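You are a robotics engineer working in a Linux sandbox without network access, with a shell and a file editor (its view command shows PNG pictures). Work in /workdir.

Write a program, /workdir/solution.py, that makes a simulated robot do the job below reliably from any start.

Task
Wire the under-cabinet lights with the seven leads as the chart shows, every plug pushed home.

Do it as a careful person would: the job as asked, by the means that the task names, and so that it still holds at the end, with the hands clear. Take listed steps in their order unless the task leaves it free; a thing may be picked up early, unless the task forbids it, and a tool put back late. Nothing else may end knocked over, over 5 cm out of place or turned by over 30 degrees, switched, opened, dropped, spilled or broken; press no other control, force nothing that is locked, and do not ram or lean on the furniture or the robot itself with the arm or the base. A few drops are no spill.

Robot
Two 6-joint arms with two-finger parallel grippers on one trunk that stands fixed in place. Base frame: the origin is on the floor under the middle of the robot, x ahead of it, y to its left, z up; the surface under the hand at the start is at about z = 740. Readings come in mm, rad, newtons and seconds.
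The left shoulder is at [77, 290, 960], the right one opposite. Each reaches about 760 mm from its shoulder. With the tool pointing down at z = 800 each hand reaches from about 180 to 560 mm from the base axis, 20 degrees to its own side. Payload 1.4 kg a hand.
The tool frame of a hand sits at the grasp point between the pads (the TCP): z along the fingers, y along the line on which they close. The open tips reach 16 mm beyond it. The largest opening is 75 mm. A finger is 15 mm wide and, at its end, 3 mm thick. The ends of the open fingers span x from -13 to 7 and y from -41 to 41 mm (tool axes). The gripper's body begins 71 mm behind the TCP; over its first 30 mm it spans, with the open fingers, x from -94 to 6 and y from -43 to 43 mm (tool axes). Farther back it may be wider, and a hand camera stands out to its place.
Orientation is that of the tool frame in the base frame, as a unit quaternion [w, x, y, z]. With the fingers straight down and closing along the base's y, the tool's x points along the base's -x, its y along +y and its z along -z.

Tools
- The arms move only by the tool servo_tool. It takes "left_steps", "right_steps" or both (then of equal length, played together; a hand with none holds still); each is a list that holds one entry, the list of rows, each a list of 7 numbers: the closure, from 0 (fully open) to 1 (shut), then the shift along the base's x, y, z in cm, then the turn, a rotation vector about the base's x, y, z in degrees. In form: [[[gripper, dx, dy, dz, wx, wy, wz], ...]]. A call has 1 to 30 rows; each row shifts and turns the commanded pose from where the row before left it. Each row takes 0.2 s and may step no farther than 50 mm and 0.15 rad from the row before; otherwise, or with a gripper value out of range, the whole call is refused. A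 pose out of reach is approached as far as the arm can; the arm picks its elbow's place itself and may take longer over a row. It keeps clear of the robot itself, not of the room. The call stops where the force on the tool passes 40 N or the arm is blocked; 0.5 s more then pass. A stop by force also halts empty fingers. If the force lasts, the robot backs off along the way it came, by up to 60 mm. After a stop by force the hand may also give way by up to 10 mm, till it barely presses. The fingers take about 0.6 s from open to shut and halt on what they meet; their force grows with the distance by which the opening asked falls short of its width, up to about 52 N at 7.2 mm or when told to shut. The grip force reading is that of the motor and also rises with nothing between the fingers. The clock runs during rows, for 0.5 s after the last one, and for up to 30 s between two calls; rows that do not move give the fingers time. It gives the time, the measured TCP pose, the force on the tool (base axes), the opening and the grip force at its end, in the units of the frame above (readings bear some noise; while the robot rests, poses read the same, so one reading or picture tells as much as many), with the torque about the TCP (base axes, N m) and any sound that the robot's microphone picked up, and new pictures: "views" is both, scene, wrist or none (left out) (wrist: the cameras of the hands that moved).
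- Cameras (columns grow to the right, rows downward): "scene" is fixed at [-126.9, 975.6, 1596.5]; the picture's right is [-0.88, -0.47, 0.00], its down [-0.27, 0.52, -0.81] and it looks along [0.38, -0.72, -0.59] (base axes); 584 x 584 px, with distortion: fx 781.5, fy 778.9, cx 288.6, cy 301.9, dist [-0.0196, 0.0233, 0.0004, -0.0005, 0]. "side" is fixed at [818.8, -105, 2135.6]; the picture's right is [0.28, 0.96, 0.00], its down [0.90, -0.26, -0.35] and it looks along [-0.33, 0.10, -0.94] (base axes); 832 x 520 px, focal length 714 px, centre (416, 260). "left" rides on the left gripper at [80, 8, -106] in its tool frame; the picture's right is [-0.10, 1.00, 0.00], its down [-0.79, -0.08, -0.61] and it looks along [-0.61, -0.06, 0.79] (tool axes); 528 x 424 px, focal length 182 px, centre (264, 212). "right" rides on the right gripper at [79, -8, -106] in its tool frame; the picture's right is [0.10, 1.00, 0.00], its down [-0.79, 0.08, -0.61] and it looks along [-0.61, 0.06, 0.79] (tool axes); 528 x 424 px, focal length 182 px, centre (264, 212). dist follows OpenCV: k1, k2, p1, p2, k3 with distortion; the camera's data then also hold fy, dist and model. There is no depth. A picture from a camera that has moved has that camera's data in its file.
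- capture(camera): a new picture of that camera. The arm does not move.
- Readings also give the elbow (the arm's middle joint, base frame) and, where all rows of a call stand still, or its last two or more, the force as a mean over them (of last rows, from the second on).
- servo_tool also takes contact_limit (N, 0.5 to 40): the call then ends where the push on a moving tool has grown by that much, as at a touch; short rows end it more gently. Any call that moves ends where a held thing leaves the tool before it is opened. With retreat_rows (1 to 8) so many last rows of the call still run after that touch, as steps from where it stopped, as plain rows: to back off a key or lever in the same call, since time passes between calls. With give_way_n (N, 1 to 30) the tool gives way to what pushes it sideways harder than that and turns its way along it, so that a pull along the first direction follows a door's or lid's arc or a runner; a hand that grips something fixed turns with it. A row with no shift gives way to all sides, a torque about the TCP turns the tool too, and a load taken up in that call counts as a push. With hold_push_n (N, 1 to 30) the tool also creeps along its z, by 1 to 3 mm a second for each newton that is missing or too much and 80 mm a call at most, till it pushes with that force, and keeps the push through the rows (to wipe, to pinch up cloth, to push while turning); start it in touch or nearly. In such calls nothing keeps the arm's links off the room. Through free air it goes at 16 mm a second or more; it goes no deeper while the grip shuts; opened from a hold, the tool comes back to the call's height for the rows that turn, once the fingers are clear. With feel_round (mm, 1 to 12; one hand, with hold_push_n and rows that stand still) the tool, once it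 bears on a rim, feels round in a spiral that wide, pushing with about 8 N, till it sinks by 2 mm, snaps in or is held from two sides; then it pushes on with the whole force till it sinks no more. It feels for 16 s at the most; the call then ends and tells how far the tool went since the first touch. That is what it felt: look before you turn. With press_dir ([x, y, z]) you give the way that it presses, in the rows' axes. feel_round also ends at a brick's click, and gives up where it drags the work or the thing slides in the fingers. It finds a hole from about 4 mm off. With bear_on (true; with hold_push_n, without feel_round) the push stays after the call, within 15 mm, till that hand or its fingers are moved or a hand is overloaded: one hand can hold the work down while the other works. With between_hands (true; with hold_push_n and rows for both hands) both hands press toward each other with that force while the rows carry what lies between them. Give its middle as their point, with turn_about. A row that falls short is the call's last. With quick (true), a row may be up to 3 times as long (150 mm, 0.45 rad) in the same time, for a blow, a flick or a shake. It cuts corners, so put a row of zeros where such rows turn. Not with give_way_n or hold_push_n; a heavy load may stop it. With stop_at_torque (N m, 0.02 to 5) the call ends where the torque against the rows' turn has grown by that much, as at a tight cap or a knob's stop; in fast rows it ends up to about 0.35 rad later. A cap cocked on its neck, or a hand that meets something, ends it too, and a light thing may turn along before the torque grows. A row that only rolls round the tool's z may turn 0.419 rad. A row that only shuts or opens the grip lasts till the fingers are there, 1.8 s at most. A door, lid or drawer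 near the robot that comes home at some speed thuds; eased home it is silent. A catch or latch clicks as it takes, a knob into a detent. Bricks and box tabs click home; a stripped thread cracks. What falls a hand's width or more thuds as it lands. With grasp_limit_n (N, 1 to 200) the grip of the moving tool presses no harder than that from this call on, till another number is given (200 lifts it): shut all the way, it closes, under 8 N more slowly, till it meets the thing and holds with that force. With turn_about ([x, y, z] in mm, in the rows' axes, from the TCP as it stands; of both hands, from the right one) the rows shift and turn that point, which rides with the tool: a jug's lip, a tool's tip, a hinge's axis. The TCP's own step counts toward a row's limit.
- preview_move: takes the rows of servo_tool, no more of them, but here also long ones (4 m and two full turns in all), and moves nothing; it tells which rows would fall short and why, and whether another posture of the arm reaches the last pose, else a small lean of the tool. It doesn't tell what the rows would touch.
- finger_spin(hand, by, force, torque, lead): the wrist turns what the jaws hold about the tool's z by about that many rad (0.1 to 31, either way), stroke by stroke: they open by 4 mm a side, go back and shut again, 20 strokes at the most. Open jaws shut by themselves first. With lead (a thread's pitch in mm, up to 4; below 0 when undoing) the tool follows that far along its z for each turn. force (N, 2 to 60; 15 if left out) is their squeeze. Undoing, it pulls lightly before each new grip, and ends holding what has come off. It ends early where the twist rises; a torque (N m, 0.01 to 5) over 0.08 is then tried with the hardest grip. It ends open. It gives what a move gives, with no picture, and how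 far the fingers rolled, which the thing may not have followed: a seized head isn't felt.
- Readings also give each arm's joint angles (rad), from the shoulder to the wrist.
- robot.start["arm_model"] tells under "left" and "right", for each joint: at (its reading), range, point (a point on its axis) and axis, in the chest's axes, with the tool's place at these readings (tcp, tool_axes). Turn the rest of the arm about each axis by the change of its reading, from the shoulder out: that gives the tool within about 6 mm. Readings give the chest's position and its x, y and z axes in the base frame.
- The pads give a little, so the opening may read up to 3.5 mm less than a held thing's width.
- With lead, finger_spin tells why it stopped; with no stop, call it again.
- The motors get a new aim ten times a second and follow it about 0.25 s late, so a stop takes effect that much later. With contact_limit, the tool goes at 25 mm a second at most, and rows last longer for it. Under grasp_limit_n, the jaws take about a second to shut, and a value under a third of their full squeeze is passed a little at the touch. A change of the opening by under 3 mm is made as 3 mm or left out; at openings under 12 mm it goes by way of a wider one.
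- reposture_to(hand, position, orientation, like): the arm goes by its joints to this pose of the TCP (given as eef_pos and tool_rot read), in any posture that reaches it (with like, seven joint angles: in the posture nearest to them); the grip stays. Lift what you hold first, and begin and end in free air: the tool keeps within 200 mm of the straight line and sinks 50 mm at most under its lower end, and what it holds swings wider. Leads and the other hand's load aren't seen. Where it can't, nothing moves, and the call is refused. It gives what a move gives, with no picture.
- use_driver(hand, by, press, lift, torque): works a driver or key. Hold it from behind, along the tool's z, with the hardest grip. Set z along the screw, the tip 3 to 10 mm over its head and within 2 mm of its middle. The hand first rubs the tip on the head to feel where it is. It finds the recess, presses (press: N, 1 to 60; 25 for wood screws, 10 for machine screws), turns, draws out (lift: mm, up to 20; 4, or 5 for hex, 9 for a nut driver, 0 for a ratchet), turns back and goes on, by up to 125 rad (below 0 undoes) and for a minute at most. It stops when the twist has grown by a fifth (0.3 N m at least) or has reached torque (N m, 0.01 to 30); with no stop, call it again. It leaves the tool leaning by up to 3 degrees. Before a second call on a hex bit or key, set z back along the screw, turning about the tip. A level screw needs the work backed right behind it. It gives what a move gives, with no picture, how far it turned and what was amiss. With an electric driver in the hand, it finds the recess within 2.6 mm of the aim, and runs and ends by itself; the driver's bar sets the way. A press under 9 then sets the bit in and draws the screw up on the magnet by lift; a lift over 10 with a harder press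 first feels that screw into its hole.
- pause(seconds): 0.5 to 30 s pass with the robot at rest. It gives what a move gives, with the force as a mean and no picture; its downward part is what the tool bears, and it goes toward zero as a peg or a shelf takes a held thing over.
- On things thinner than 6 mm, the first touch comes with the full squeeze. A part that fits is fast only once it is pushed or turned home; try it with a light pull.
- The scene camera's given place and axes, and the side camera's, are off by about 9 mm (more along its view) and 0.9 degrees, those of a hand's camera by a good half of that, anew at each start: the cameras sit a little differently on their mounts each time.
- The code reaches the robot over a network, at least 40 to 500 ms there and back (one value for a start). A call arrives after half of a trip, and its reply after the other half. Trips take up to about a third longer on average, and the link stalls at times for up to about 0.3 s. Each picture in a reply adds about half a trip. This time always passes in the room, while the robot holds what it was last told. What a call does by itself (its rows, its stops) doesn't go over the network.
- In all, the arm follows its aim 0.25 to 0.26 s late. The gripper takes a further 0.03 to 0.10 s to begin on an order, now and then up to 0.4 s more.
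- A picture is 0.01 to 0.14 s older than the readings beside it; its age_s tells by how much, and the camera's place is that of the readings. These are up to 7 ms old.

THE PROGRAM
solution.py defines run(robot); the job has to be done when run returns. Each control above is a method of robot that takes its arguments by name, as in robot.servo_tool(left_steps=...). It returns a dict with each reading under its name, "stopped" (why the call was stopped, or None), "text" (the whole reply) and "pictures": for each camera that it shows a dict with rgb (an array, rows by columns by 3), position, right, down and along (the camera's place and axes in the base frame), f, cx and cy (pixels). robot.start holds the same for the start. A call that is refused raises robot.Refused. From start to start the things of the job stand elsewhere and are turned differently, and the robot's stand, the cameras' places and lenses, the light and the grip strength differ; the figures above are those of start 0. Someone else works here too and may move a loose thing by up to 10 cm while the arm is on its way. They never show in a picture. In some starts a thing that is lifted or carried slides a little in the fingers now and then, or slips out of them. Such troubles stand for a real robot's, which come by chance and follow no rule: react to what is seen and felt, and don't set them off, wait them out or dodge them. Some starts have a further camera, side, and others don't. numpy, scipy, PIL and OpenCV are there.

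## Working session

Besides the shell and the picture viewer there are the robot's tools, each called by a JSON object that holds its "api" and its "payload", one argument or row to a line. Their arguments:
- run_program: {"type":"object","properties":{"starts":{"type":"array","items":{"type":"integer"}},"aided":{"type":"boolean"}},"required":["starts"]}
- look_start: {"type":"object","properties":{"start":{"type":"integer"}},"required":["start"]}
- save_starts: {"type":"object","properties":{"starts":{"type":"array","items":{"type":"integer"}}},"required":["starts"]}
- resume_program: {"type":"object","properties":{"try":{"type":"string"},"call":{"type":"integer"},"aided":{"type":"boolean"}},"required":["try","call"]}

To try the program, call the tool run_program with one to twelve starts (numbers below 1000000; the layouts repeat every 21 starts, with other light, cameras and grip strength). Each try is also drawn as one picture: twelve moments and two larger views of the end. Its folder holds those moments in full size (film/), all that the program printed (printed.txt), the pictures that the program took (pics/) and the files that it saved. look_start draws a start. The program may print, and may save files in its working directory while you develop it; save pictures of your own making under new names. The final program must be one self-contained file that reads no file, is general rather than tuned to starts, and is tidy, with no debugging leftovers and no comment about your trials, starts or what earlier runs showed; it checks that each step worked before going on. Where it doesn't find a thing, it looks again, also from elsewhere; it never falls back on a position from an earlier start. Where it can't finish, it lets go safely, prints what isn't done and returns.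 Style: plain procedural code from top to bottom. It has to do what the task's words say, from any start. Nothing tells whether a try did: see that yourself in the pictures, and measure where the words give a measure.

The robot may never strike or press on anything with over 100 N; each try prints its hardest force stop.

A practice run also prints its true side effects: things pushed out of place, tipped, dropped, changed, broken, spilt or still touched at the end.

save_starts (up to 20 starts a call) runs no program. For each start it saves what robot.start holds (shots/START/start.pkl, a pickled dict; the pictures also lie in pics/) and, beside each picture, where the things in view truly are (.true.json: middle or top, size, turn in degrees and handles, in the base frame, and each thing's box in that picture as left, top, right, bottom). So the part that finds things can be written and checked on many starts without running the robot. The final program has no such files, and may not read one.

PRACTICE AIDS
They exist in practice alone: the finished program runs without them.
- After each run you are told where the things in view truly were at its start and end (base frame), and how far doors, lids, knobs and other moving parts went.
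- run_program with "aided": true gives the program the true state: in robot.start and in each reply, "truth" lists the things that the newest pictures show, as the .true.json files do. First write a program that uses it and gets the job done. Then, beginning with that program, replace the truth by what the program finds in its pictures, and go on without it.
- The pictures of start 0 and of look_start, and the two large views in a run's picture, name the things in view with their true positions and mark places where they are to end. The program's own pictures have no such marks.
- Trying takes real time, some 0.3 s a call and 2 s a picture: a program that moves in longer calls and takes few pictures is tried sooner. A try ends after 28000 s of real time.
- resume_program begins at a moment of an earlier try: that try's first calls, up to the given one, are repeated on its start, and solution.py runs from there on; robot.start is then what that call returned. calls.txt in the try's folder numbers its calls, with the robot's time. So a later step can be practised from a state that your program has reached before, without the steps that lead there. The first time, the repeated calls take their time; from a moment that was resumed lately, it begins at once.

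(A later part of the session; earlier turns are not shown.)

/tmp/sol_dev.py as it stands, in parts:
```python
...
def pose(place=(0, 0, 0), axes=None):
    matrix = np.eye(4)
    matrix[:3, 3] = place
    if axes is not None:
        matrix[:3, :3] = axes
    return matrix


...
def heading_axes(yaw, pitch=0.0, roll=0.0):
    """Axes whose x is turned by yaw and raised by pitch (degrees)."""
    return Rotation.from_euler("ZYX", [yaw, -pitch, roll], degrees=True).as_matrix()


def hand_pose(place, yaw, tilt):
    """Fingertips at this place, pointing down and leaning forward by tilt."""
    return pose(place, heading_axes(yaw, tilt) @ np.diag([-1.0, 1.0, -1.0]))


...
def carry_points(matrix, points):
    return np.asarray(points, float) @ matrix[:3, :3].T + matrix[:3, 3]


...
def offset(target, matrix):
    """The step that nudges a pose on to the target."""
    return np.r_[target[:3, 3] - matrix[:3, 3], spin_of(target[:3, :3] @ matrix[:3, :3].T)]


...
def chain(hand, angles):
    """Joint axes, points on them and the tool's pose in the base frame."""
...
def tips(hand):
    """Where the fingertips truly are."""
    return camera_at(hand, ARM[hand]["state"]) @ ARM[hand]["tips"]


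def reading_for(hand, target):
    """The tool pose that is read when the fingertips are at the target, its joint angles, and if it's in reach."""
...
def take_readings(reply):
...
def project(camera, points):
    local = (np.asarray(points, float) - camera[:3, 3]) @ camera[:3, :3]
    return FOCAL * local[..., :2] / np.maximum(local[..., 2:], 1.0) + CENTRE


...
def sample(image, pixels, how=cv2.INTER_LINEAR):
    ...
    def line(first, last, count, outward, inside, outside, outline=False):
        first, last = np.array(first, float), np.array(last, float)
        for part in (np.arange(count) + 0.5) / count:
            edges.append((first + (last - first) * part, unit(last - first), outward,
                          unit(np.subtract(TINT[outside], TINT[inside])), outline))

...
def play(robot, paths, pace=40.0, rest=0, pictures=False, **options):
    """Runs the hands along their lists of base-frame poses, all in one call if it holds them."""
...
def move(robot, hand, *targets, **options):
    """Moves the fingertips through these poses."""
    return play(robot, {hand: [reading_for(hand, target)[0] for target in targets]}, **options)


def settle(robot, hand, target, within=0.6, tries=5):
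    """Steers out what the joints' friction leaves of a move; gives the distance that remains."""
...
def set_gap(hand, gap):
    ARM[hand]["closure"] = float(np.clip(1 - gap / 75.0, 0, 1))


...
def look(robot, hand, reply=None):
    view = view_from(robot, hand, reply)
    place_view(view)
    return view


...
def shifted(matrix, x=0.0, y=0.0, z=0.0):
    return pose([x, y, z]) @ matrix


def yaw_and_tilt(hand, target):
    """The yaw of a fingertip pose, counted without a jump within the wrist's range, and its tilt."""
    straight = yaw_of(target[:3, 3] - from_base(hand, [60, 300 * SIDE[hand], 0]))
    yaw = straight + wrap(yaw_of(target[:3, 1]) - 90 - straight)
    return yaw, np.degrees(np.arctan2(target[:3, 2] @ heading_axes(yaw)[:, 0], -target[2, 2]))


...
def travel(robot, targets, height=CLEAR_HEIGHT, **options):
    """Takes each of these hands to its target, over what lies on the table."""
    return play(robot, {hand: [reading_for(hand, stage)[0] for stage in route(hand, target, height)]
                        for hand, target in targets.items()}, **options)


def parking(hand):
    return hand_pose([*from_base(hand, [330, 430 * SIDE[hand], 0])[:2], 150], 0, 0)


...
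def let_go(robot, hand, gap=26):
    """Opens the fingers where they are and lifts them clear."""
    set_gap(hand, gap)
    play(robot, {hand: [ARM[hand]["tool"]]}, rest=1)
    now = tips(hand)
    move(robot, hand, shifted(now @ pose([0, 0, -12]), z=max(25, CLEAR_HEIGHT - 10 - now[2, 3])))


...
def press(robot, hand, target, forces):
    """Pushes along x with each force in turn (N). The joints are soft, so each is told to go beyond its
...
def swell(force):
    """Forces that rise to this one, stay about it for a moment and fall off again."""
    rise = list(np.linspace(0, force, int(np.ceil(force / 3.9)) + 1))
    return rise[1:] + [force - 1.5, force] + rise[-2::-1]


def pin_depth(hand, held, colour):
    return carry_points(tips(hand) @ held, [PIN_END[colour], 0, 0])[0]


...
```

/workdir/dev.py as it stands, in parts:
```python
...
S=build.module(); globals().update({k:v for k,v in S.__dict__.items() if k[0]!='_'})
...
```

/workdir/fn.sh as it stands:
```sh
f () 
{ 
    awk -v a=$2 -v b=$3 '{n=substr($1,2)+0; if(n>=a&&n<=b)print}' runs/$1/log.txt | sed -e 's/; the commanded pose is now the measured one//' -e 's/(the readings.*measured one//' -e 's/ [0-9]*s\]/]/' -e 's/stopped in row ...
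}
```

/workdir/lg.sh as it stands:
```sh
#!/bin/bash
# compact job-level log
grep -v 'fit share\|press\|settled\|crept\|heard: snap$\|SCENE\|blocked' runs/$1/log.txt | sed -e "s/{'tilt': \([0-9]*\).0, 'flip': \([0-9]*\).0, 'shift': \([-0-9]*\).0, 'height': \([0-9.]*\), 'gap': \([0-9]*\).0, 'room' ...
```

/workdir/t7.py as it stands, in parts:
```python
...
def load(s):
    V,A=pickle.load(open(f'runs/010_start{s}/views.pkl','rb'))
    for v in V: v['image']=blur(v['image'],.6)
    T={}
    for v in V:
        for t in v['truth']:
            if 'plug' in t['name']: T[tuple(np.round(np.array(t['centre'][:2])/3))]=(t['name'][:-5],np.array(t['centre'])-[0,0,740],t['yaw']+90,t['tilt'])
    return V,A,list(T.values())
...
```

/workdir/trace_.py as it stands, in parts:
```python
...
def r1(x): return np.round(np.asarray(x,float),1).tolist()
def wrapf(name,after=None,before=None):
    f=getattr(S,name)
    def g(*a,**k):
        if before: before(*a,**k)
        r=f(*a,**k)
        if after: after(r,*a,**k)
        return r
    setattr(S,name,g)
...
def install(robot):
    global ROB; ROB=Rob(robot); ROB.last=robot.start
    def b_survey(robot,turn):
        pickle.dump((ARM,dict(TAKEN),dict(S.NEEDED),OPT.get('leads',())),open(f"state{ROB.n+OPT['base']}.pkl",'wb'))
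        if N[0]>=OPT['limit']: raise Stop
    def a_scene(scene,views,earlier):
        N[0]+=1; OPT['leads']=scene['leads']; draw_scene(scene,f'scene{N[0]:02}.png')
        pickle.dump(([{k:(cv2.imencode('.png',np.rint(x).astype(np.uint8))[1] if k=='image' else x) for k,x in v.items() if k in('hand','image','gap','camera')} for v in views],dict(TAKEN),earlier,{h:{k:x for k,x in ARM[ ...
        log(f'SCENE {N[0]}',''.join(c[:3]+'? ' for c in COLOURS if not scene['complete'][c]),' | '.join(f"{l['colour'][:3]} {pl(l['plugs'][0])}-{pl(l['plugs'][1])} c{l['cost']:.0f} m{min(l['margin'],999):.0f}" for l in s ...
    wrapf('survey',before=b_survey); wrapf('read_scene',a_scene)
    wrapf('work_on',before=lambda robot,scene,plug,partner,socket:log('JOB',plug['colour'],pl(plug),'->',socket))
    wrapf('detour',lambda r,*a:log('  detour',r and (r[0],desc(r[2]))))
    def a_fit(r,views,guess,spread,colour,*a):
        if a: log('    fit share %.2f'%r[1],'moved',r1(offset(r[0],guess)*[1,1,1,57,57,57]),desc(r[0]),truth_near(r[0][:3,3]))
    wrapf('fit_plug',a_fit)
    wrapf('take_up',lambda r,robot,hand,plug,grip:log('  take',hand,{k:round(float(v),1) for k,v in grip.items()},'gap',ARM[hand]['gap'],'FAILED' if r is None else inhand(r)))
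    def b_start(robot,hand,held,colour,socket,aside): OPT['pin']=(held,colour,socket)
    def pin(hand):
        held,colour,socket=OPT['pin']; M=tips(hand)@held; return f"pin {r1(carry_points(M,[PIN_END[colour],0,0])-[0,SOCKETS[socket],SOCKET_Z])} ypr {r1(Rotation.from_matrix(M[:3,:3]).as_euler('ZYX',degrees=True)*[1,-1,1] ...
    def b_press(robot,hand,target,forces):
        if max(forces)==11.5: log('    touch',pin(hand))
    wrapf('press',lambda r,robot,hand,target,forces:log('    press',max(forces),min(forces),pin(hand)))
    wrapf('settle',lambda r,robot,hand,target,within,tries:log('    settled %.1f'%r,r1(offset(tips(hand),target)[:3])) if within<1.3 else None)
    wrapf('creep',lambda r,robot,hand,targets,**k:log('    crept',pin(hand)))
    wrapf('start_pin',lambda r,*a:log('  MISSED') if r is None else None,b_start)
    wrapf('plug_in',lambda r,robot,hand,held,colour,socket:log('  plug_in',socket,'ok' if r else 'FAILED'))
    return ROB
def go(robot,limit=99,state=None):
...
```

```bash
cd /workdir
python - <<'E'
p='trace_.py'; s=open(p).read()
s=s.replace("    wrapf('creep',","""    wrapf('push_home',before=lambda robot,*a:pickle.dump((ARM,dict(TAKEN),a),open(f"push{ROB.n+OPT['base']}.pkl",'wb')))
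    wrapf('creep',""")
open(p,'w').write(s)
E
cat > exp2.py <<'E'
import trace_ as T
from trace_ import *
def tr(robot,place):
    r=robot.capture(camera='scene')
    P=[t for t in r['truth'] if 'plug' in t['name']]
    if not P: return None
    t=min(P,key=lambda t:np.linalg.norm(np.array(t['centre'])+np.r_[ARM['left']['errors'][:2],-740]-place)); return t['centre'],t['yaw'],t['tilt']
def pressw(robot,hand,target,steps,**o):
    """steps: (force,pitch,yaw)"""
    path=[]; pin=target[:3,3]+[18,0,4]
    for f,p,y in steps:
        tg=pose(pin)@pose(axes=heading_axes(y,p))@pose(-pin)@target
        angles=reading_for(hand,tg)[1]; axes,points,tool=chain(hand,angles)
        yl=np.cross(axes,carry_points(tool,[7.4,0,13.5])+[0,0,4]-points)[:,0]/1000/STIFFNESS
        path.append(chain(hand,angles+f*yl)[2])
    return play(robot,{hand:path},pace=48,**o)
def wig(force,amp,n=14,per=7):
    rise=list(np.linspace(0,force,int(np.ceil(force/3.9))+1))
    return [(f,0,0) for f in rise[1:]]+[(force,amp*np.sin(2*np.pi*k/per),amp*np.cos(2*np.pi*k/per)*(k>0)) for k in range(n)]+[(f,0,0) for f in rise[::-1]]
def shower(robot,hand,held,colour,socket):
    def show(tag,reply):
        M=tips(hand)@held
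        print(tag,r1(carry_points(M,[PIN_END[colour],0,0])-[0,SOCKETS[socket],41]),r1(Rotation.from_matrix(M[:3,:3]).as_euler('ZYX',degrees=True)*[1,-1,1]),r1(ARM[hand]['force']),'SNAP'*('snap' in reply['text']),(reply['stopped'] or '')[:17],(reply['stopped'] or '')[30:55],tr(robot,np.array([-14,SOCKETS[socket],41])))
        return 'snap' in reply['text']
    return show
E
cat > solution.py <<'E'
import sys; sys.path.insert(0,'/workdir')
from exp2 import *
def exp(robot,hand,held,colour,socket,mouth):
    home=shifted(mouth,PIN_END[colour]+SEATED_X); show=shower(robot,hand,held,colour,socket); print(robot.n)
    show(16,S.press(robot,hand,home,swell(16)))
    for f,a in ((12,2),(14,3),(16,2),(18,3),(20,3),(22,4),(24,3)):
        if show((f,a),pressw(robot,hand,home,wig(f,a))): break
    raise T.Stop
def run(robot):
    S.push_home=exp
    T.go(robot,limit=2,state='/workdir/runs/013_start11/state171.pkl')
E
```

```text
(no output)
```

{"api": "resume_program", "payload": {
  "try": "013_start11",
  "call": 171,
  "aided": true
}}

```text
start 11: the program ran to its end; ended at 405 s after 34 calls; force stops 0; side effects: uc blue2 lead b is still touched; picture: runs/015_start11/film.png
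truly, at the start (base frame, mm): white lead middle [303.0, 254.0, 743.0]; white plug middle [379.0, 325.0, 747.0], turned -64.0 degrees; white plug middle [406.0, 271.0, 747.0], turned -63.0 degrees; white lead middle [242.0, 177.0, 744.0]; white plug middle [345.0, 203.0, 747.0], turned -92.0 degrees; white plug middle [343.0, 146.0, 747.0], turned -92.0 degrees; blue lead middle [343.0, 123.0, 743.0]; blue plug middle [448.0, 157.0, 747.0], turned -88.0 degrees; blue plug middle [450.0, 97.0, 747.0], turned -88.0 degrees; white lead middle [266.0, -60.0, 743.0]; white plug middle [349.0, 3.0, 747.0], turned -68.0 degrees; white plug middle [370.0, -51.0, 747.0], turned -71.0 degrees; white lead middle [262.0, -106.0, 745.0]; white plug middle [369.0, -112.0, 747.0], turned -108.0 degrees; white plug middle [347.0, -168.0, 747.0], turned -110.0 degrees; black lead middle [356.0, -289.0, 743.0]
truly, at the end (base frame, mm): white lead middle [402.0, 311.0, 761.0]; white plug middle [497.0, 380.0, 782.0], turned -89.0 degrees; white plug middle [497.0, 243.0, 782.0], turned -89.0 degrees; white lead middle [264.0, 110.0, 744.0]; white plug middle [347.0, 204.0, 747.0], turned -68.0 degrees; white plug middle [369.0, 20.0, 748.0], turned -118.0 degrees; blue lead middle [387.0, -29.0, 757.0]; blue plug middle [432.0, 128.0, 747.0], turned -36.0 degrees; blue plug middle [497.0, -142.0, 782.0], turned -90.0 degrees; white lead middle [269.0, -61.0, 743.0]; white plug middle [357.0, -4.0, 747.0], turned -70.0 degrees; white plug middle [370.0, -51.0, 747.0], turned -71.0 degrees; white lead middle [397.0, -296.0, 763.0]; white plug middle [495.0, -266.0, 783.0], turned -90.0 degrees; white plug middle [496.0, -323.0, 781.0], turned -90.0 degrees; black lead middle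 [356.0, -289.0, 743.0]
22
16 [12.1, -0.1, 0.4] [-0.4, 1.1, -0.2] [1.1, 1.0, 0.1]    ([497.0, -142.0, 782.0], -90.0, 90)
(12, 2) [11.5, -0.1, -0.5] [-0.1, 0.4, -0.6] [-3.1, 0.8, 5.2]    ([497.0, -142.0, 782.0], -90.0, 90)
(14, 3) [11.6, 0.3, 0.1] [0.1, 0.8, -0.4] [-1.0, 0.3, 1.3]    ([497.0, -142.0, 782.0], -90.0, 90)
(16, 2) [11.7, -0.1, -0.5] [-0.1, 0.2, -0.6] [-2.4, 1.6, 3.4]    ([497.0, -142.0, 782.0], -90.0, 90)
(18, 3) [11.6, 0.1, -0.4] [-0.2, 0.6, -0.3] [-2.2, 2.1, 5.2]    ([497.0, -142.0, 782.0], -90.0, 90)
(20, 3) [11.5, 0.0, -0.3] [-0.0, 0.8, -0.6] [-1.3, 1.3, 0.6] SNAP   ([497.0, -142.0, 782.0], -89.0, 91)
taken 5 scenes 1 real 121
```

```bash
cd /workdir; ls runs/015_start11/*.pkl; cat > solution.py <<'E'
import sys; sys.path.insert(0,'/workdir')
from exp2 import *
def run(robot):
    robot=T.install(robot); a,tk,(hand,held,colour,socket,mouth)=pickle.load(open('/workdir/runs/015_start11/push193.pkl','rb')); ARM.update(a)
    home=shifted(mouth,PIN_END[colour]+SEATED_X); show=shower(robot,hand,held,colour,socket)
    for f,a in ((16,0),(18,0),(20,0),(20,0),(22,0),(20,1),(20,2),(20,3),(22,3),(24,3)):
        if show((f,a),pressw(robot,hand,home,wig(f,a))): break
    for f in (7,11,14,18,22):
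        reply=pressw(robot,hand,home,[(-x,0,0) for x in swell(f)]); show(-f,reply)
        if pin_depth(hand,held,colour)<4: break
E
```

```text
runs/015_start11/push193.pkl
runs/015_start11/scene01.pkl
runs/015_start11/state171.pkl
```

{"api": "resume_program", "payload": {
  "try": "015_start11",
  "call": 193,
  "aided": true
}}

```text
start 11: the program ran to its end; ended at 442 s after 28 calls; force stops 0; side effects: uc blue2 lead b is still touched; picture: runs/016_start11/film.png
truly, at the start (base frame, mm): white lead middle [303.0, 254.0, 743.0]; white plug middle [379.0, 325.0, 747.0], turned -64.0 degrees; white plug middle [406.0, 271.0, 747.0], turned -63.0 degrees; white lead middle [242.0, 177.0, 744.0]; white plug middle [345.0, 203.0, 747.0], turned -92.0 degrees; white plug middle [343.0, 146.0, 747.0], turned -92.0 degrees; blue lead middle [343.0, 123.0, 743.0]; blue plug middle [448.0, 157.0, 747.0], turned -88.0 degrees; blue plug middle [450.0, 97.0, 747.0], turned -88.0 degrees; white lead middle [266.0, -60.0, 743.0]; white plug middle [349.0, 3.0, 747.0], turned -68.0 degrees; white plug middle [370.0, -51.0, 747.0], turned -71.0 degrees; white lead middle [262.0, -106.0, 745.0]; white plug middle [369.0, -112.0, 747.0], turned -108.0 degrees; white plug middle [347.0, -168.0, 747.0], turned -110.0 degrees; black lead middle [356.0, -289.0, 743.0]
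truly, at the end (base frame, mm): white lead middle [402.0, 311.0, 761.0]; white plug middle [497.0, 380.0, 782.0], turned -89.0 degrees; white plug middle [497.0, 243.0, 782.0], turned -89.0 degrees; white lead middle [263.0, 110.0, 743.0]; white plug middle [347.0, 204.0, 747.0], turned -68.0 degrees; white plug middle [367.0, 20.0, 747.0], turned -117.0 degrees; blue lead middle [381.0, -31.0, 755.0]; blue plug middle [431.0, 125.0, 747.0], turned -32.0 degrees; blue plug middle [485.0, -146.0, 776.0], turned -89.0 degrees; white lead middle [270.0, -61.0, 743.0]; white plug middle [359.0, -5.0, 747.0], turned -69.0 degrees; white plug middle [370.0, -51.0, 747.0], turned -71.0 degrees; white lead middle [397.0, -296.0, 763.0]; white plug middle [495.0, -266.0, 783.0], turned -90.0 degrees; white plug middle [496.0, -323.0, 781.0], turned -90.0 degrees; black lead middle [356.0, -289.0, 743.0]
(16, 0) [12.2, -0.4, 0.2] [-0.2, 0.8, -0.4] [-0.9, 1.5, 0.9]    ([497.0, -142.0, 782.0], -90.0, 90)
(18, 0) [12.2, -0.2, 0.1] [-0.4, 1.2, -0.2] [-1.7, 0.3, 4.4]    ([497.0, -142.0, 782.0], -90.0, 91)
(20, 0) [12.0, -0.0, -0.0] [-0.4, 1.1, -0.2] [-3.8, 0.3, 2.1]    ([497.0, -142.0, 782.0], -90.0, 90)
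(20, 0) [12.2, -0.4, -0.2] [-0.5, 1.0, -0.2] [-3.9, 0.7, 4.6]    ([497.0, -142.0, 782.0], -90.0, 90)
(22, 0) [12.0, -0.2, -0.1] [-0.4, 0.7, -0.2] [-2.5, 0.7, 2.5]    ([497.0, -142.0, 782.0], -90.0, 90)
(20, 1) [11.8, -0.1, 0.0] [-0.0, 0.6, -0.2] [-1.9, 1.5, 2.4]    ([497.0, -142.0, 782.0], -90.0, 90)
(20, 2) [11.9, 0.1, 0.2] [-0.1, 0.9, -0.4] [-2.2, 0.6, 3.1]    ([497.0, -142.0, 782.0], -90.0, 90)
(20, 3) [11.3, 0.5, -0.4] [-0.0, 0.8, -1.0] [-2.8, -0.3, 6.0]    ([497.0, -142.0, 782.0], -89.0, 91)
(22, 3) [11.5, -0.3, -0.1] [0.2, 1.0, -0.4] [-3.3, 0.3, 2.8]    ([497.0, -142.0, 782.0], -89.0, 91)
(24, 3) [11.6, -0.1, 0.1] [0.4, 1.8, -0.4] [-0.2, 1.6, -4.5]  stopped in row 11 : the arm was blocked (ha ([497.0, -142.0, 781.0], -89.0, 92)
-7 [11.6, -0.2, -0.1] [-0.0, 0.7, -0.2] [-1.6, 0.9, 0.2]    ([497.0, -142.0, 782.0], -89.0, 90)
-11 [11.6, -0.3, -0.2] [0.1, 0.5, 0.1] [-3.7, -0.2, 1.0]    ([497.0, -142.0, 782.0], -89.0, 90)
-14 [11.2, -0.4, 0.1] [0.2, 0.6, 0.4] [-2.2, 1.5, -2.5]    ([496.0, -142.0, 782.0], -89.0, 90)
-18 [0.8, -4.6, -6.7] [0.2, -2.0, -0.9] [-4.3, -0.3, 0.6]    ([485.0, -146.0, 776.0], -89.0, 88)
```

```bash
cd /workdir; cat > solution.py <<'E'
import sys; sys.path.insert(0,'/workdir')
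from exp2 import *
def run(robot):
    robot=T.install(robot); a,tk,(hand,held,colour,socket,mouth)=pickle.load(open('/workdir/runs/015_start11/push193.pkl','rb')); ARM.update(a)
    home=shifted(mouth,PIN_END[colour]+SEATED_X); show=shower(robot,hand,held,colour,socket)
    show(16,S.press(robot,hand,home,swell(16)))
    for f in (12,20,30):
        reply=play(robot,{hand:[ARM[hand]['aim']]},rest=12,hold_push_n=f,press_dir=[1,0,0]); print(reply['text'].split('\n')[:1],[l for l in reply['text'].split('\n')[1:] if not l.startswith(('left','right_j','right_el','chest','right_tool','right_eef'))]); 
        if show(f,reply): break
        show(0,S.press(robot,hand,home,[0,0]))
    for fs in ([9,18,27,27,27,18,9,0],[10,20,30,30,30,20,10,0],[11,22,33,33,33,22,11,0],[12,24,36,36,24,12,0]):
        angles=reading_for(hand,home)[1]; axes,points,tool=chain(hand,angles)
        yl=np.cross(axes,carry_points(tool,[7.4,0,13.5])+[0,0,4]-points)[:,0]/1000/STIFFNESS
        rows=[]; aim=ARM[hand]['aim']
        for f in fs:
            nx=chain(hand,angles+f*yl)[2]; st=offset(nx,aim); rows.append([1,*st[:3]/10,*np.degrees(st[3:])]); aim=nx
        reply=robot.servo_tool(**{hand+'_steps':[np.array(rows).tolist()]},quick=True); take_readings(reply); ARM[hand]['aim']=ARM[hand]['tool'] if reply['stopped'] else aim
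        print(reply['stopped'])
        if show(fs,reply): break
        S.press(robot,hand,home,[0,0])
E
```

```text
(no output)
```

{"api": "resume_program", "payload": {
  "try": "015_start11",
  "call": 193,
  "aided": true
}}

```text
start 11: the program crashed; ended at 375 s after 1 calls; force stops 0; side effects: uc blue2 lead b is still touched; picture: runs/017_start11/film.png
truly, at the start (base frame, mm): white lead middle [303.0, 254.0, 743.0]; white plug middle [379.0, 325.0, 747.0], turned -64.0 degrees; white plug middle [406.0, 271.0, 747.0], turned -63.0 degrees; white lead middle [242.0, 177.0, 744.0]; white plug middle [345.0, 203.0, 747.0], turned -92.0 degrees; white plug middle [343.0, 146.0, 747.0], turned -92.0 degrees; blue lead middle [343.0, 123.0, 743.0]; blue plug middle [448.0, 157.0, 747.0], turned -88.0 degrees; blue plug middle [450.0, 97.0, 747.0], turned -88.0 degrees; white lead middle [266.0, -60.0, 743.0]; white plug middle [349.0, 3.0, 747.0], turned -68.0 degrees; white plug middle [370.0, -51.0, 747.0], turned -71.0 degrees; white lead middle [262.0, -106.0, 745.0]; white plug middle [369.0, -112.0, 747.0], turned -108.0 degrees; white plug middle [347.0, -168.0, 747.0], turned -110.0 degrees; black lead middle [356.0, -289.0, 743.0]
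truly, at the end (base frame, mm): white lead middle [402.0, 311.0, 761.0]; white plug middle [497.0, 380.0, 782.0], turned -89.0 degrees; white plug middle [497.0, 243.0, 782.0], turned -89.0 degrees; white lead middle [264.0, 110.0, 744.0]; white plug middle [347.0, 204.0, 747.0], turned -68.0 degrees; white plug middle [369.0, 20.0, 748.0], turned -117.0 degrees; blue lead middle [387.0, -28.0, 757.0]; blue plug middle [432.0, 128.0, 747.0], turned -36.0 degrees; blue plug middle [497.0, -142.0, 782.0], turned -90.0 degrees; white lead middle [269.0, -61.0, 743.0]; white plug middle [357.0, -4.0, 747.0], turned -70.0 degrees; white plug middle [370.0, -51.0, 747.0], turned -71.0 degrees; white lead middle [397.0, -296.0, 763.0]; white plug middle [495.0, -266.0, 783.0], turned -90.0 degrees; white plug middle [496.0, -323.0, 781.0], turned -90.0 degrees; black lead middle [356.0, -289.0, 743.0]
Traceback (most recent call last):
  File "solution.py", line 6, in run
    show(16,S.press(robot,hand,home,swell(16)))
            ~~~~~~~^^^^^^^^^^^^^^^^^^^^^^^^^^^
  File "/workdir/trace_.py", line 15, in g
    if after: after(r,*a,**k)
              ~~~~~^^^^^^^^^^
  File "/workdir/trace_.py", line 68, in <lambda>
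    wrapf('press',lambda r,robot,hand,target,forces:log('    press',max(forces),min(forces),pin(hand)))
                                                                                            ~~~^^^^^^
  File "/workdir/trace_.py", line 65, in pin
    held,colour,socket=OPT['pin']; M=tips(hand)@held; return f"pin {r1(carry_points(M,[PIN_END[colour],0,0])-[0,SOCKETS[socket],SOCKET_Z])} ypr {r1(Rotation.from_matrix(M[:3,:3]).as_euler('ZYX',degrees=True)*[1,-1,1])} F {r1(ARM[hand]['force'])} gap {ARM[hand]['gap']}"
                       ~~~^^^^^^^
KeyError: 'pin'
```

```bash
cd /workdir; sed -i "s/; ARM.update(a)$/; ARM.update(a); OPT['pin']=(held,colour,socket)/" solution.py; grep -c "OPT\['pin'\]" solution.py
```

```text
1
```

{"api": "resume_program", "payload": {
  "try": "015_start11",
  "call": 193,
  "aided": true
}}

```text
start 11: the program ran to its end; ended at 400 s after 26 calls; force stops 3, the hardest at 59 N; side effects: uc blue2 lead b is still touched; picture: runs/018_start11/film.png
truly, at the start (base frame, mm): white lead middle [303.0, 254.0, 743.0]; white plug middle [379.0, 325.0, 747.0], turned -64.0 degrees; white plug middle [406.0, 271.0, 747.0], turned -63.0 degrees; white lead middle [242.0, 177.0, 744.0]; white plug middle [345.0, 203.0, 747.0], turned -92.0 degrees; white plug middle [343.0, 146.0, 747.0], turned -92.0 degrees; blue lead middle [343.0, 123.0, 743.0]; blue plug middle [448.0, 157.0, 747.0], turned -88.0 degrees; blue plug middle [450.0, 97.0, 747.0], turned -88.0 degrees; white lead middle [266.0, -60.0, 743.0]; white plug middle [349.0, 3.0, 747.0], turned -68.0 degrees; white plug middle [370.0, -51.0, 747.0], turned -71.0 degrees; white lead middle [262.0, -106.0, 745.0]; white plug middle [369.0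, -112.0, 747.0], turned -108.0 degrees; white plug middle [347.0, -168.0, 747.0], turned -110.0 degrees; black lead middle [356.0, -289.0, 743.0]
truly, at the end (base frame, mm): white lead middle [402.0, 311.0, 761.0]; white plug middle [497.0, 380.0, 782.0], turned -89.0 degrees; white plug middle [497.0, 243.0, 782.0], turned -89.0 degrees; white lead middle [264.0, 110.0, 744.0]; white plug middle [347.0, 204.0, 747.0], turned -68.0 degrees; white plug middle [369.0, 20.0, 748.0], turned -117.0 degrees; blue lead middle [387.0, -28.0, 756.0]; blue plug middle [432.0, 128.0, 747.0], turned -36.0 degrees; blue plug middle [497.0, -142.0, 781.0], turned -90.0 degrees; white lead middle [269.0, -61.0, 743.0]; white plug middle [357.0, -4.0, 747.0], turned -70.0 degrees; white plug middle [370.0, -51.0, 747.0], turned -71.0 degrees; white lead middle [397.0, -296.0, 763.0]; white plug middle [495.0, -266.0, 783.0], turned -90.0 degrees; white plug middle [496.0, -323.0, 781.0], turned -90.0 degrees; black lead middle [356.0, -289.0, 743.0]
 z of: [1.571, -2.443]", 'stops so far: 6, the hardest at 40 N']
12 [11.5, -1.1, -1.0] [-0.3, -2.7, -0.9] [-13.7, -0.5, 7.7]    ([496.0, -142.0, 783.0], -90.0, 87)
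0 [11.5, -1.1, -1.0] [-0.3, -2.7, -0.9] [-12.3, -1.0, 7.2]    ([496.0, -142.0, 783.0], -90.0, 87)
['t: 383.1'] ['right_contact_force: [-18.7, -1.8, 11.4]', 'right_mean force: [-20.44, -2.89, 9.97]', 'right_ft_torque: [0.36, -1.1, -0.29]', 'right_finger_gap: 13.1', 'right_grip_force: 55.2', "right joints allow a turn about the tool's z of: [1.745, -2.443]", 'stops so far: 6, the hardest at 40 N']
20 [10.9, -1.8, -2.2] [-0.5, -6.5, -1.2] [-18.7, -1.8, 11.4]    ([496.0, -142.0, 783.0], -90.0, 87)
0 [10.9, -1.6, -2.1] [-0.5, -6.5, -1.2] [-19.1, -2.7, 13.5]    ([496.0, -142.0, 783.0], -90.0, 87)
['t: 387.9'] ['right_contact_force: [-25.0, -2.5, 18.9]', 'right_mean force: [-26.69, -3.73, 16.32]', 'right_ft_torque: [0.54, -1.23, -0.51]', 'right_finger_gap: 13.1', 'right_grip_force: 55.1', "right joints allow a turn about the tool's z of: [1.745, -2.443]", 'stops so far: 6, the hardest at 40 N']
30 [9.2, -3.0, -4.1] [-0.7, -15.4, -1.4] [-25.0, -2.5, 18.9]    ([496.0, -142.0, 783.0], -89.0, 87)
0 [9.2, -2.9, -4.1] [-0.6, -15.4, -1.4] [-24.9, -2.6, 18.3]    ([496.0, -142.0, 783.0], -89.0, 87)
stopped in row 3 (right hand): the force on the tool passed its limit at 59 N (the readings are from after the stop); the commanded pose is now the measured one
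[9, 18, 27, 27, 27, 18, 9, 0] [5.2, -0.9, -2.7] [-0.4, -16.4, -1.0] [-1.6, 1.7, -2.9]  stopped in row 3   the force on the tool pa ([496.0, -142.0, 783.0], -90.0, 87)
stopped in row 5 (right hand): the arm was blocked; the commanded pose is now the measured one
[10, 20, 30, 30, 30, 20, 10, 0] [6.1, -0.2, 0.8] [0.3, -2.3, 0.7] [-0.8, 1.8, -4.3]  stopped in row 5   the arm was blocked; the ([495.0, -142.0, 782.0], -89.0, 91)
stopped in row 5 (right hand): the force on the tool passed its limit at 49 N (the readings are from after the stop); the commanded pose is now the measured one
[11, 22, 33, 33, 33, 22, 11, 0] [6.7, 0.1, 1.3] [0.3, -1.6, 0.1] [-3.2, 0.0, -2.4]  stopped in row 5   the force on the tool pa ([496.0, -142.0, 782.0], -89.0, 91)
stopped in row 4 (right hand): the force on the tool passed its limit at 49 N (the readings are from after the stop); the commanded pose is now the measured one
[12, 24, 36, 36, 24, 12, 0] [7.7, -0.0, 0.9] [-0.0, -0.8, -0.4] [0.2, 0.0, -2.4]  stopped in row 4   the force on the tool pa ([497.0, -142.0, 781.0], -90.0, 92)
```

```bash
cd /workdir
cat > solution.py <<'E'
import sys; sys.path.insert(0,'/workdir')
from exp2 import *
def run(robot):
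    robot=T.install(robot); a,tk,(hand,held,colour,socket,mouth)=pickle.load(open('/workdir/runs/015_start11/push193.pkl','rb')); ARM.update(a); OPT['pin']=(held,colour,socket)
    home=shifted(mouth,PIN_END[colour]+SEATED_X); show=shower(robot,hand,held,colour,socket)
    show(16,S.press(robot,hand,home,swell(20))); let_go(robot,hand); TAKEN.update(tk); TAKEN[socket]='blue'; V=[]; set_gap(hand,75)
    for y in (-147,-271,-327.8):
        for x,dy,yaw,tilt in ((20,0,0,0),(15,25,60,10)):
            reply=travel(robot,{hand:hand_pose([x,y+dy,78],yaw,tilt)},rest=1,pictures=True); v=look(robot,hand,reply); V.append((y,reply['pictures'][hand]['rgb'],v['camera'],v['matched']))
    hand='left'; set_gap(hand,75); reply=travel(robot,{hand:hand_pose([-45,110,25],0,0),'right':parking('right')},rest=1,pictures=True); v=look(robot,hand,reply); V.append((None,reply['pictures'][hand]['rgb'],v['camera'],v['matched']))
    pickle.dump(V,open('V.pkl','wb'))
E
```

```text
(no output)
```

{"api": "resume_program", "payload": {
  "try": "015_start11",
  "call": 193,
  "aided": true
}}

```text
start 11: the program ran to its end; ended at 397 s after 11 calls; force stops 0; side effects: none; picture: runs/019_start11/film.png
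truly, at the start (base frame, mm): white lead middle [303.0, 254.0, 743.0]; white plug middle [379.0, 325.0, 747.0], turned -64.0 degrees; white plug middle [406.0, 271.0, 747.0], turned -63.0 degrees; white lead middle [242.0, 177.0, 744.0]; white plug middle [345.0, 203.0, 747.0], turned -92.0 degrees; white plug middle [343.0, 146.0, 747.0], turned -92.0 degrees; blue lead middle [343.0, 123.0, 743.0]; blue plug middle [448.0, 157.0, 747.0], turned -88.0 degrees; blue plug middle [450.0, 97.0, 747.0], turned -88.0 degrees; white lead middle [266.0, -60.0, 743.0]; white plug middle [349.0, 3.0, 747.0], turned -68.0 degrees; white plug middle [370.0, -51.0, 747.0], turned -71.0 degrees; white lead middle [262.0, -106.0, 745.0]; white plug middle [369.0, -112.0, 747.0], turned -108.0 degrees; white plug middle [347.0, -168.0, 747.0], turned -110.0 degrees; black lead middle [356.0, -289.0, 743.0]
truly, at the end (base frame, mm): white lead middle [402.0, 311.0, 761.0]; white plug middle [497.0, 380.0, 782.0], turned -89.0 degrees; white plug middle [497.0, 243.0, 782.0], turned -89.0 degrees; white lead middle [264.0, 110.0, 744.0]; white plug middle [347.0, 204.0, 747.0], turned -68.0 degrees; white plug middle [369.0, 20.0, 748.0], turned -118.0 degrees; blue lead middle [387.0, -28.0, 757.0]; blue plug middle [432.0, 128.0, 747.0], turned -36.0 degrees; blue plug middle [497.0, -142.0, 782.0], turned -90.0 degrees; white lead middle [269.0, -61.0, 743.0]; white plug middle [357.0, -4.0, 747.0], turned -70.0 degrees; white plug middle [370.0, -51.0, 747.0], turned -71.0 degrees; white lead middle [397.0, -296.0, 763.0]; white plug middle [495.0, -266.0, 783.0], turned -90.0 degrees; white plug middle [496.0, -323.0, 781.0], turned -90.0 degrees; black lead middle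 [356.0, -289.0, 743.0]
16 [12.0, -0.3, -0.2] [-0.4, 0.6, -0.3] [-3.2, 0.0, 0.9]    ([497.0, -142.0, 782.0], -90.0, 90)
```

```bash
cd /workdir; cat > t13.py <<'E'
from dev import *
V=pickle.load(open('runs/019_start11/V.pkl','rb')); ims=[]
for y,im,cam,m in V:
    c=np.array([-12,y,41]) if y else np.array([-79,123,7])
    a,b=np.meshgrid(np.arange(-28,28,.15),np.arange(-24,24,.15),indexing='ij')
    P=c+np.stack([-a,-b,0*a],-1); p=sample(im.astype(np.float32),project(cam,P),cv2.INTER_LANCZOS4)
    p=np.clip(p,0,255).astype(np.uint8)[...,::-1].copy()
    for x in (0,-24): cv2.line(p,(0,int((28-(x+12))/.15)),(30,int((28-(x+12))/.15)),(0,0,255),1)
    ims.append(p); print(cam[:3,3],m)
ims.append(ims[0]*0)
cv2.imwrite('v/a.png',np.vstack([np.hstack(ims[0::2]),np.hstack(ims[1::2])]))
E
python t13.py
```

```text
[ -57.37 -157.52  207.86] (13, 137)
[ -23.47 -214.83  184.76] (44, 54)
[ -56.77 -281.09  202.07] (95, 132)
[ -22.6  -339.06  182.68] (43, 63)
[ -54.39 -336.81  201.83] (95, 125)
[ -23.47 -395.62  184.05] (46, 65)
[-132.45  118.39  151.12] (86, 95)
```

View /workdir/v/a.png

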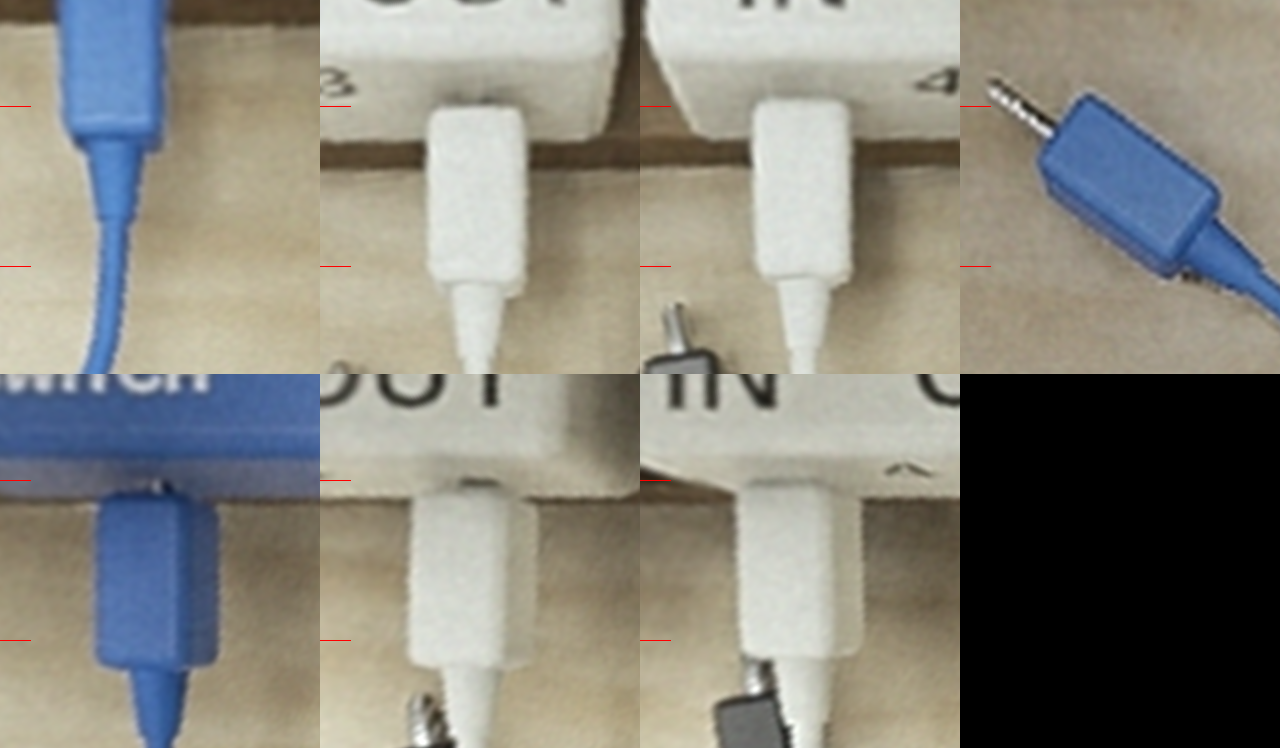

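```bash
cd /workdir; cat > solution.py <<'E'
import sys; sys.path.insert(0,'/workdir')
from exp2 import *
def run(robot):
    robot=T.install(robot); a,tk,(hand,held,colour,socket,mouth)=pickle.load(open('/workdir/runs/015_start11/push193.pkl','rb')); ARM.update(a); OPT['pin']=(held,colour,socket)
    home=shifted(mouth,PIN_END[colour]+SEATED_X); show=shower(robot,hand,held,colour,socket)
    show(16,S.press(robot,hand,home,swell(16))); print(r1(tips(hand)[:3,3]))
    set_gap(hand,22); play(robot,{hand:[ARM[hand]['aim']]},rest=1); settle(robot,hand,shifted(home,-6),1,3); set_gap(hand,0); play(robot,{hand:[ARM[hand]['aim']]},rest=2); print(r1(tips(hand)[:3,3]))
    for f in (8,12,16,20):
        if show(f,S.press(robot,hand,shifted(home,-5),swell(f))): break
    print(r1(tips(hand)[:3,3]))
    let_go(robot,hand); set_gap(hand,13)
    for tilt,z in ((35,37),(45,37),(55,37),(35,48),(25,37)):
        travel(robot,{hand:hand_pose([-30,-231,z],0,tilt)},pace=20); reply=S.press(robot,hand,hand_pose([-12,-231,z],0,tilt),[0,0,2,4,6,8,8,8]); print(tilt,r1(tips(hand)[:3,3]),r1(ARM[hand]['force']),r1(yaw_and_tilt(hand,tips(hand))))
        move(robot,hand,hand_pose([-40,-231,z],0,tilt),pace=20)
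    for tilt in (0,20,35,45):
        travel(robot,{hand:hand_pose([-200,-450,14],0,tilt)},pace=20); move(robot,hand,hand_pose([-200,-450,-12],0,tilt),pace=4,rest=1); print('table',tilt,r1(tips(hand)[:3,3]),r1(ARM[hand]['force']),r1(yaw_and_tilt(hand,tips(hand))))
        move(robot,hand,hand_pose([-200,-450,20],0,tilt),pace=20)
E
```

```text
(no output)
```

{"api": "resume_program", "payload": {
  "try": "015_start11",
  "call": 193,
  "aided": true
}}

```text
start 11: the program ran to its end; ended at 435 s after 40 calls; force stops 0; side effects: none; picture: runs/020_start11/film.png
truly, at the start (base frame, mm): white lead middle [303.0, 254.0, 743.0]; white plug middle [379.0, 325.0, 747.0], turned -64.0 degrees; white plug middle [406.0, 271.0, 747.0], turned -63.0 degrees; white lead middle [242.0, 177.0, 744.0]; white plug middle [345.0, 203.0, 747.0], turned -92.0 degrees; white plug middle [343.0, 146.0, 747.0], turned -92.0 degrees; blue lead middle [343.0, 123.0, 743.0]; blue plug middle [448.0, 157.0, 747.0], turned -88.0 degrees; blue plug middle [450.0, 97.0, 747.0], turned -88.0 degrees; white lead middle [266.0, -60.0, 743.0]; white plug middle [349.0, 3.0, 747.0], turned -68.0 degrees; white plug middle [370.0, -51.0, 747.0], turned -71.0 degrees; white lead middle [262.0, -106.0, 745.0]; white plug middle [369.0, -112.0, 747.0], turned -108.0 degrees; white plug middle [347.0, -168.0, 747.0], turned -110.0 degrees; black lead middle [356.0, -289.0, 743.0]
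truly, at the end (base frame, mm): white lead middle [402.0, 311.0, 761.0]; white plug middle [497.0, 380.0, 782.0], turned -89.0 degrees; white plug middle [497.0, 243.0, 782.0], turned -89.0 degrees; white lead middle [264.0, 110.0, 744.0]; white plug middle [347.0, 204.0, 747.0], turned -68.0 degrees; white plug middle [369.0, 20.0, 748.0], turned -117.0 degrees; blue lead middle [388.0, -28.0, 756.0]; blue plug middle [432.0, 128.0, 747.0], turned -36.0 degrees; blue plug middle [498.0, -142.0, 782.0], turned -90.0 degrees; white lead middle [269.0, -61.0, 743.0]; white plug middle [357.0, -4.0, 747.0], turned -71.0 degrees; white plug middle [370.0, -51.0, 747.0], turned -71.0 degrees; white lead middle [397.0, -296.0, 763.0]; white plug middle [495.0, -266.0, 783.0], turned -90.0 degrees; white plug middle [496.0, -323.0, 781.0], turned -90.0 degrees; black lead middle [356.0, -289.0, 743.0]
16 [12.4, -0.2, 0.4] [-0.4, 1.1, -0.2] [0.7, 1.6, 0.5]    ([497.0, -142.0, 782.0], -90.0, 90)
[-13.1, -147.1, 37.2]
[-20.3, -146.3, 36.9]
8 [6.6, -1.0, -0.3] [-0.1, 0.7, -0.3] [-0.3, 1.0, 0.4]    ([497.0, -142.0, 782.0], -89.0, 91)
12 [7.6, -1.2, -0.4] [-0.2, 0.8, -0.4] [-3.2, 0.7, 1.9] SNAP   ([498.0, -142.0, 781.0], -89.0, 91)
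[-17.9, -148.2, 36.5]
35 [-10.9, -233.8, 42.9] [-14.2, -1.3, 6.5] [-0.7, 36.3]
45 [-10.1, -233.5, 43.0] [-18.0, -0.6, 9.4] [-0.6, 46.6]
55 [-8.5, -232.9, 41.8] [-18.2, -0.8, 8.7] [-0.7, 57.2]
35 [-10.8, -233.3, 53.0] [-12.6, -0.6, 6.7] [-0.6, 36.1]
25 [-15.0, -233.1, 42.0] [-12.9, -0.1, 3.7] [-0.7, 25.3]
table 0 [-189.4, -451.6, 2.6] [-1.0, 0.3, 7.9] [-0.2, 2.5]
table 20 [-190.4, -452.5, 2.3] [-4.3, 0.9, 12.2] [-0.2, 22.5]
table 35 [-190.3, -451.9, 1.3] [-9.3, 3.9, 20.1] [-0.6, 38.1]
table 45 [-190.8, -452.2, 0.7] [-10.9, 2.2, 17.8] [-0.7, 48.9]
```

```bash
cd /workdir
cat > sm.py <<'E'
import sys,cv2,numpy as np
run=sys.argv[1]; ims=[]
for n in sys.argv[2:]:
    im=cv2.imread(f'/workdir/runs/{run}/scene{int(n):02}.png')[:440]; im=cv2.resize(im,None,fx=.62,fy=.62,interpolation=cv2.INTER_AREA); cv2.putText(im,n,(5,20),0,.7,(255,255,255),2); ims.append(im)
if len(ims)%2: ims.append(ims[0]*0)
cv2.imwrite('/workdir/v/a.png',np.vstack([np.hstack(ims[i:i+2]) for i in range(0,len(ims),2)]))
E
python sm.py 013_start0 1 3 5 7 8 10 12 13
```

```text
(no output)
```

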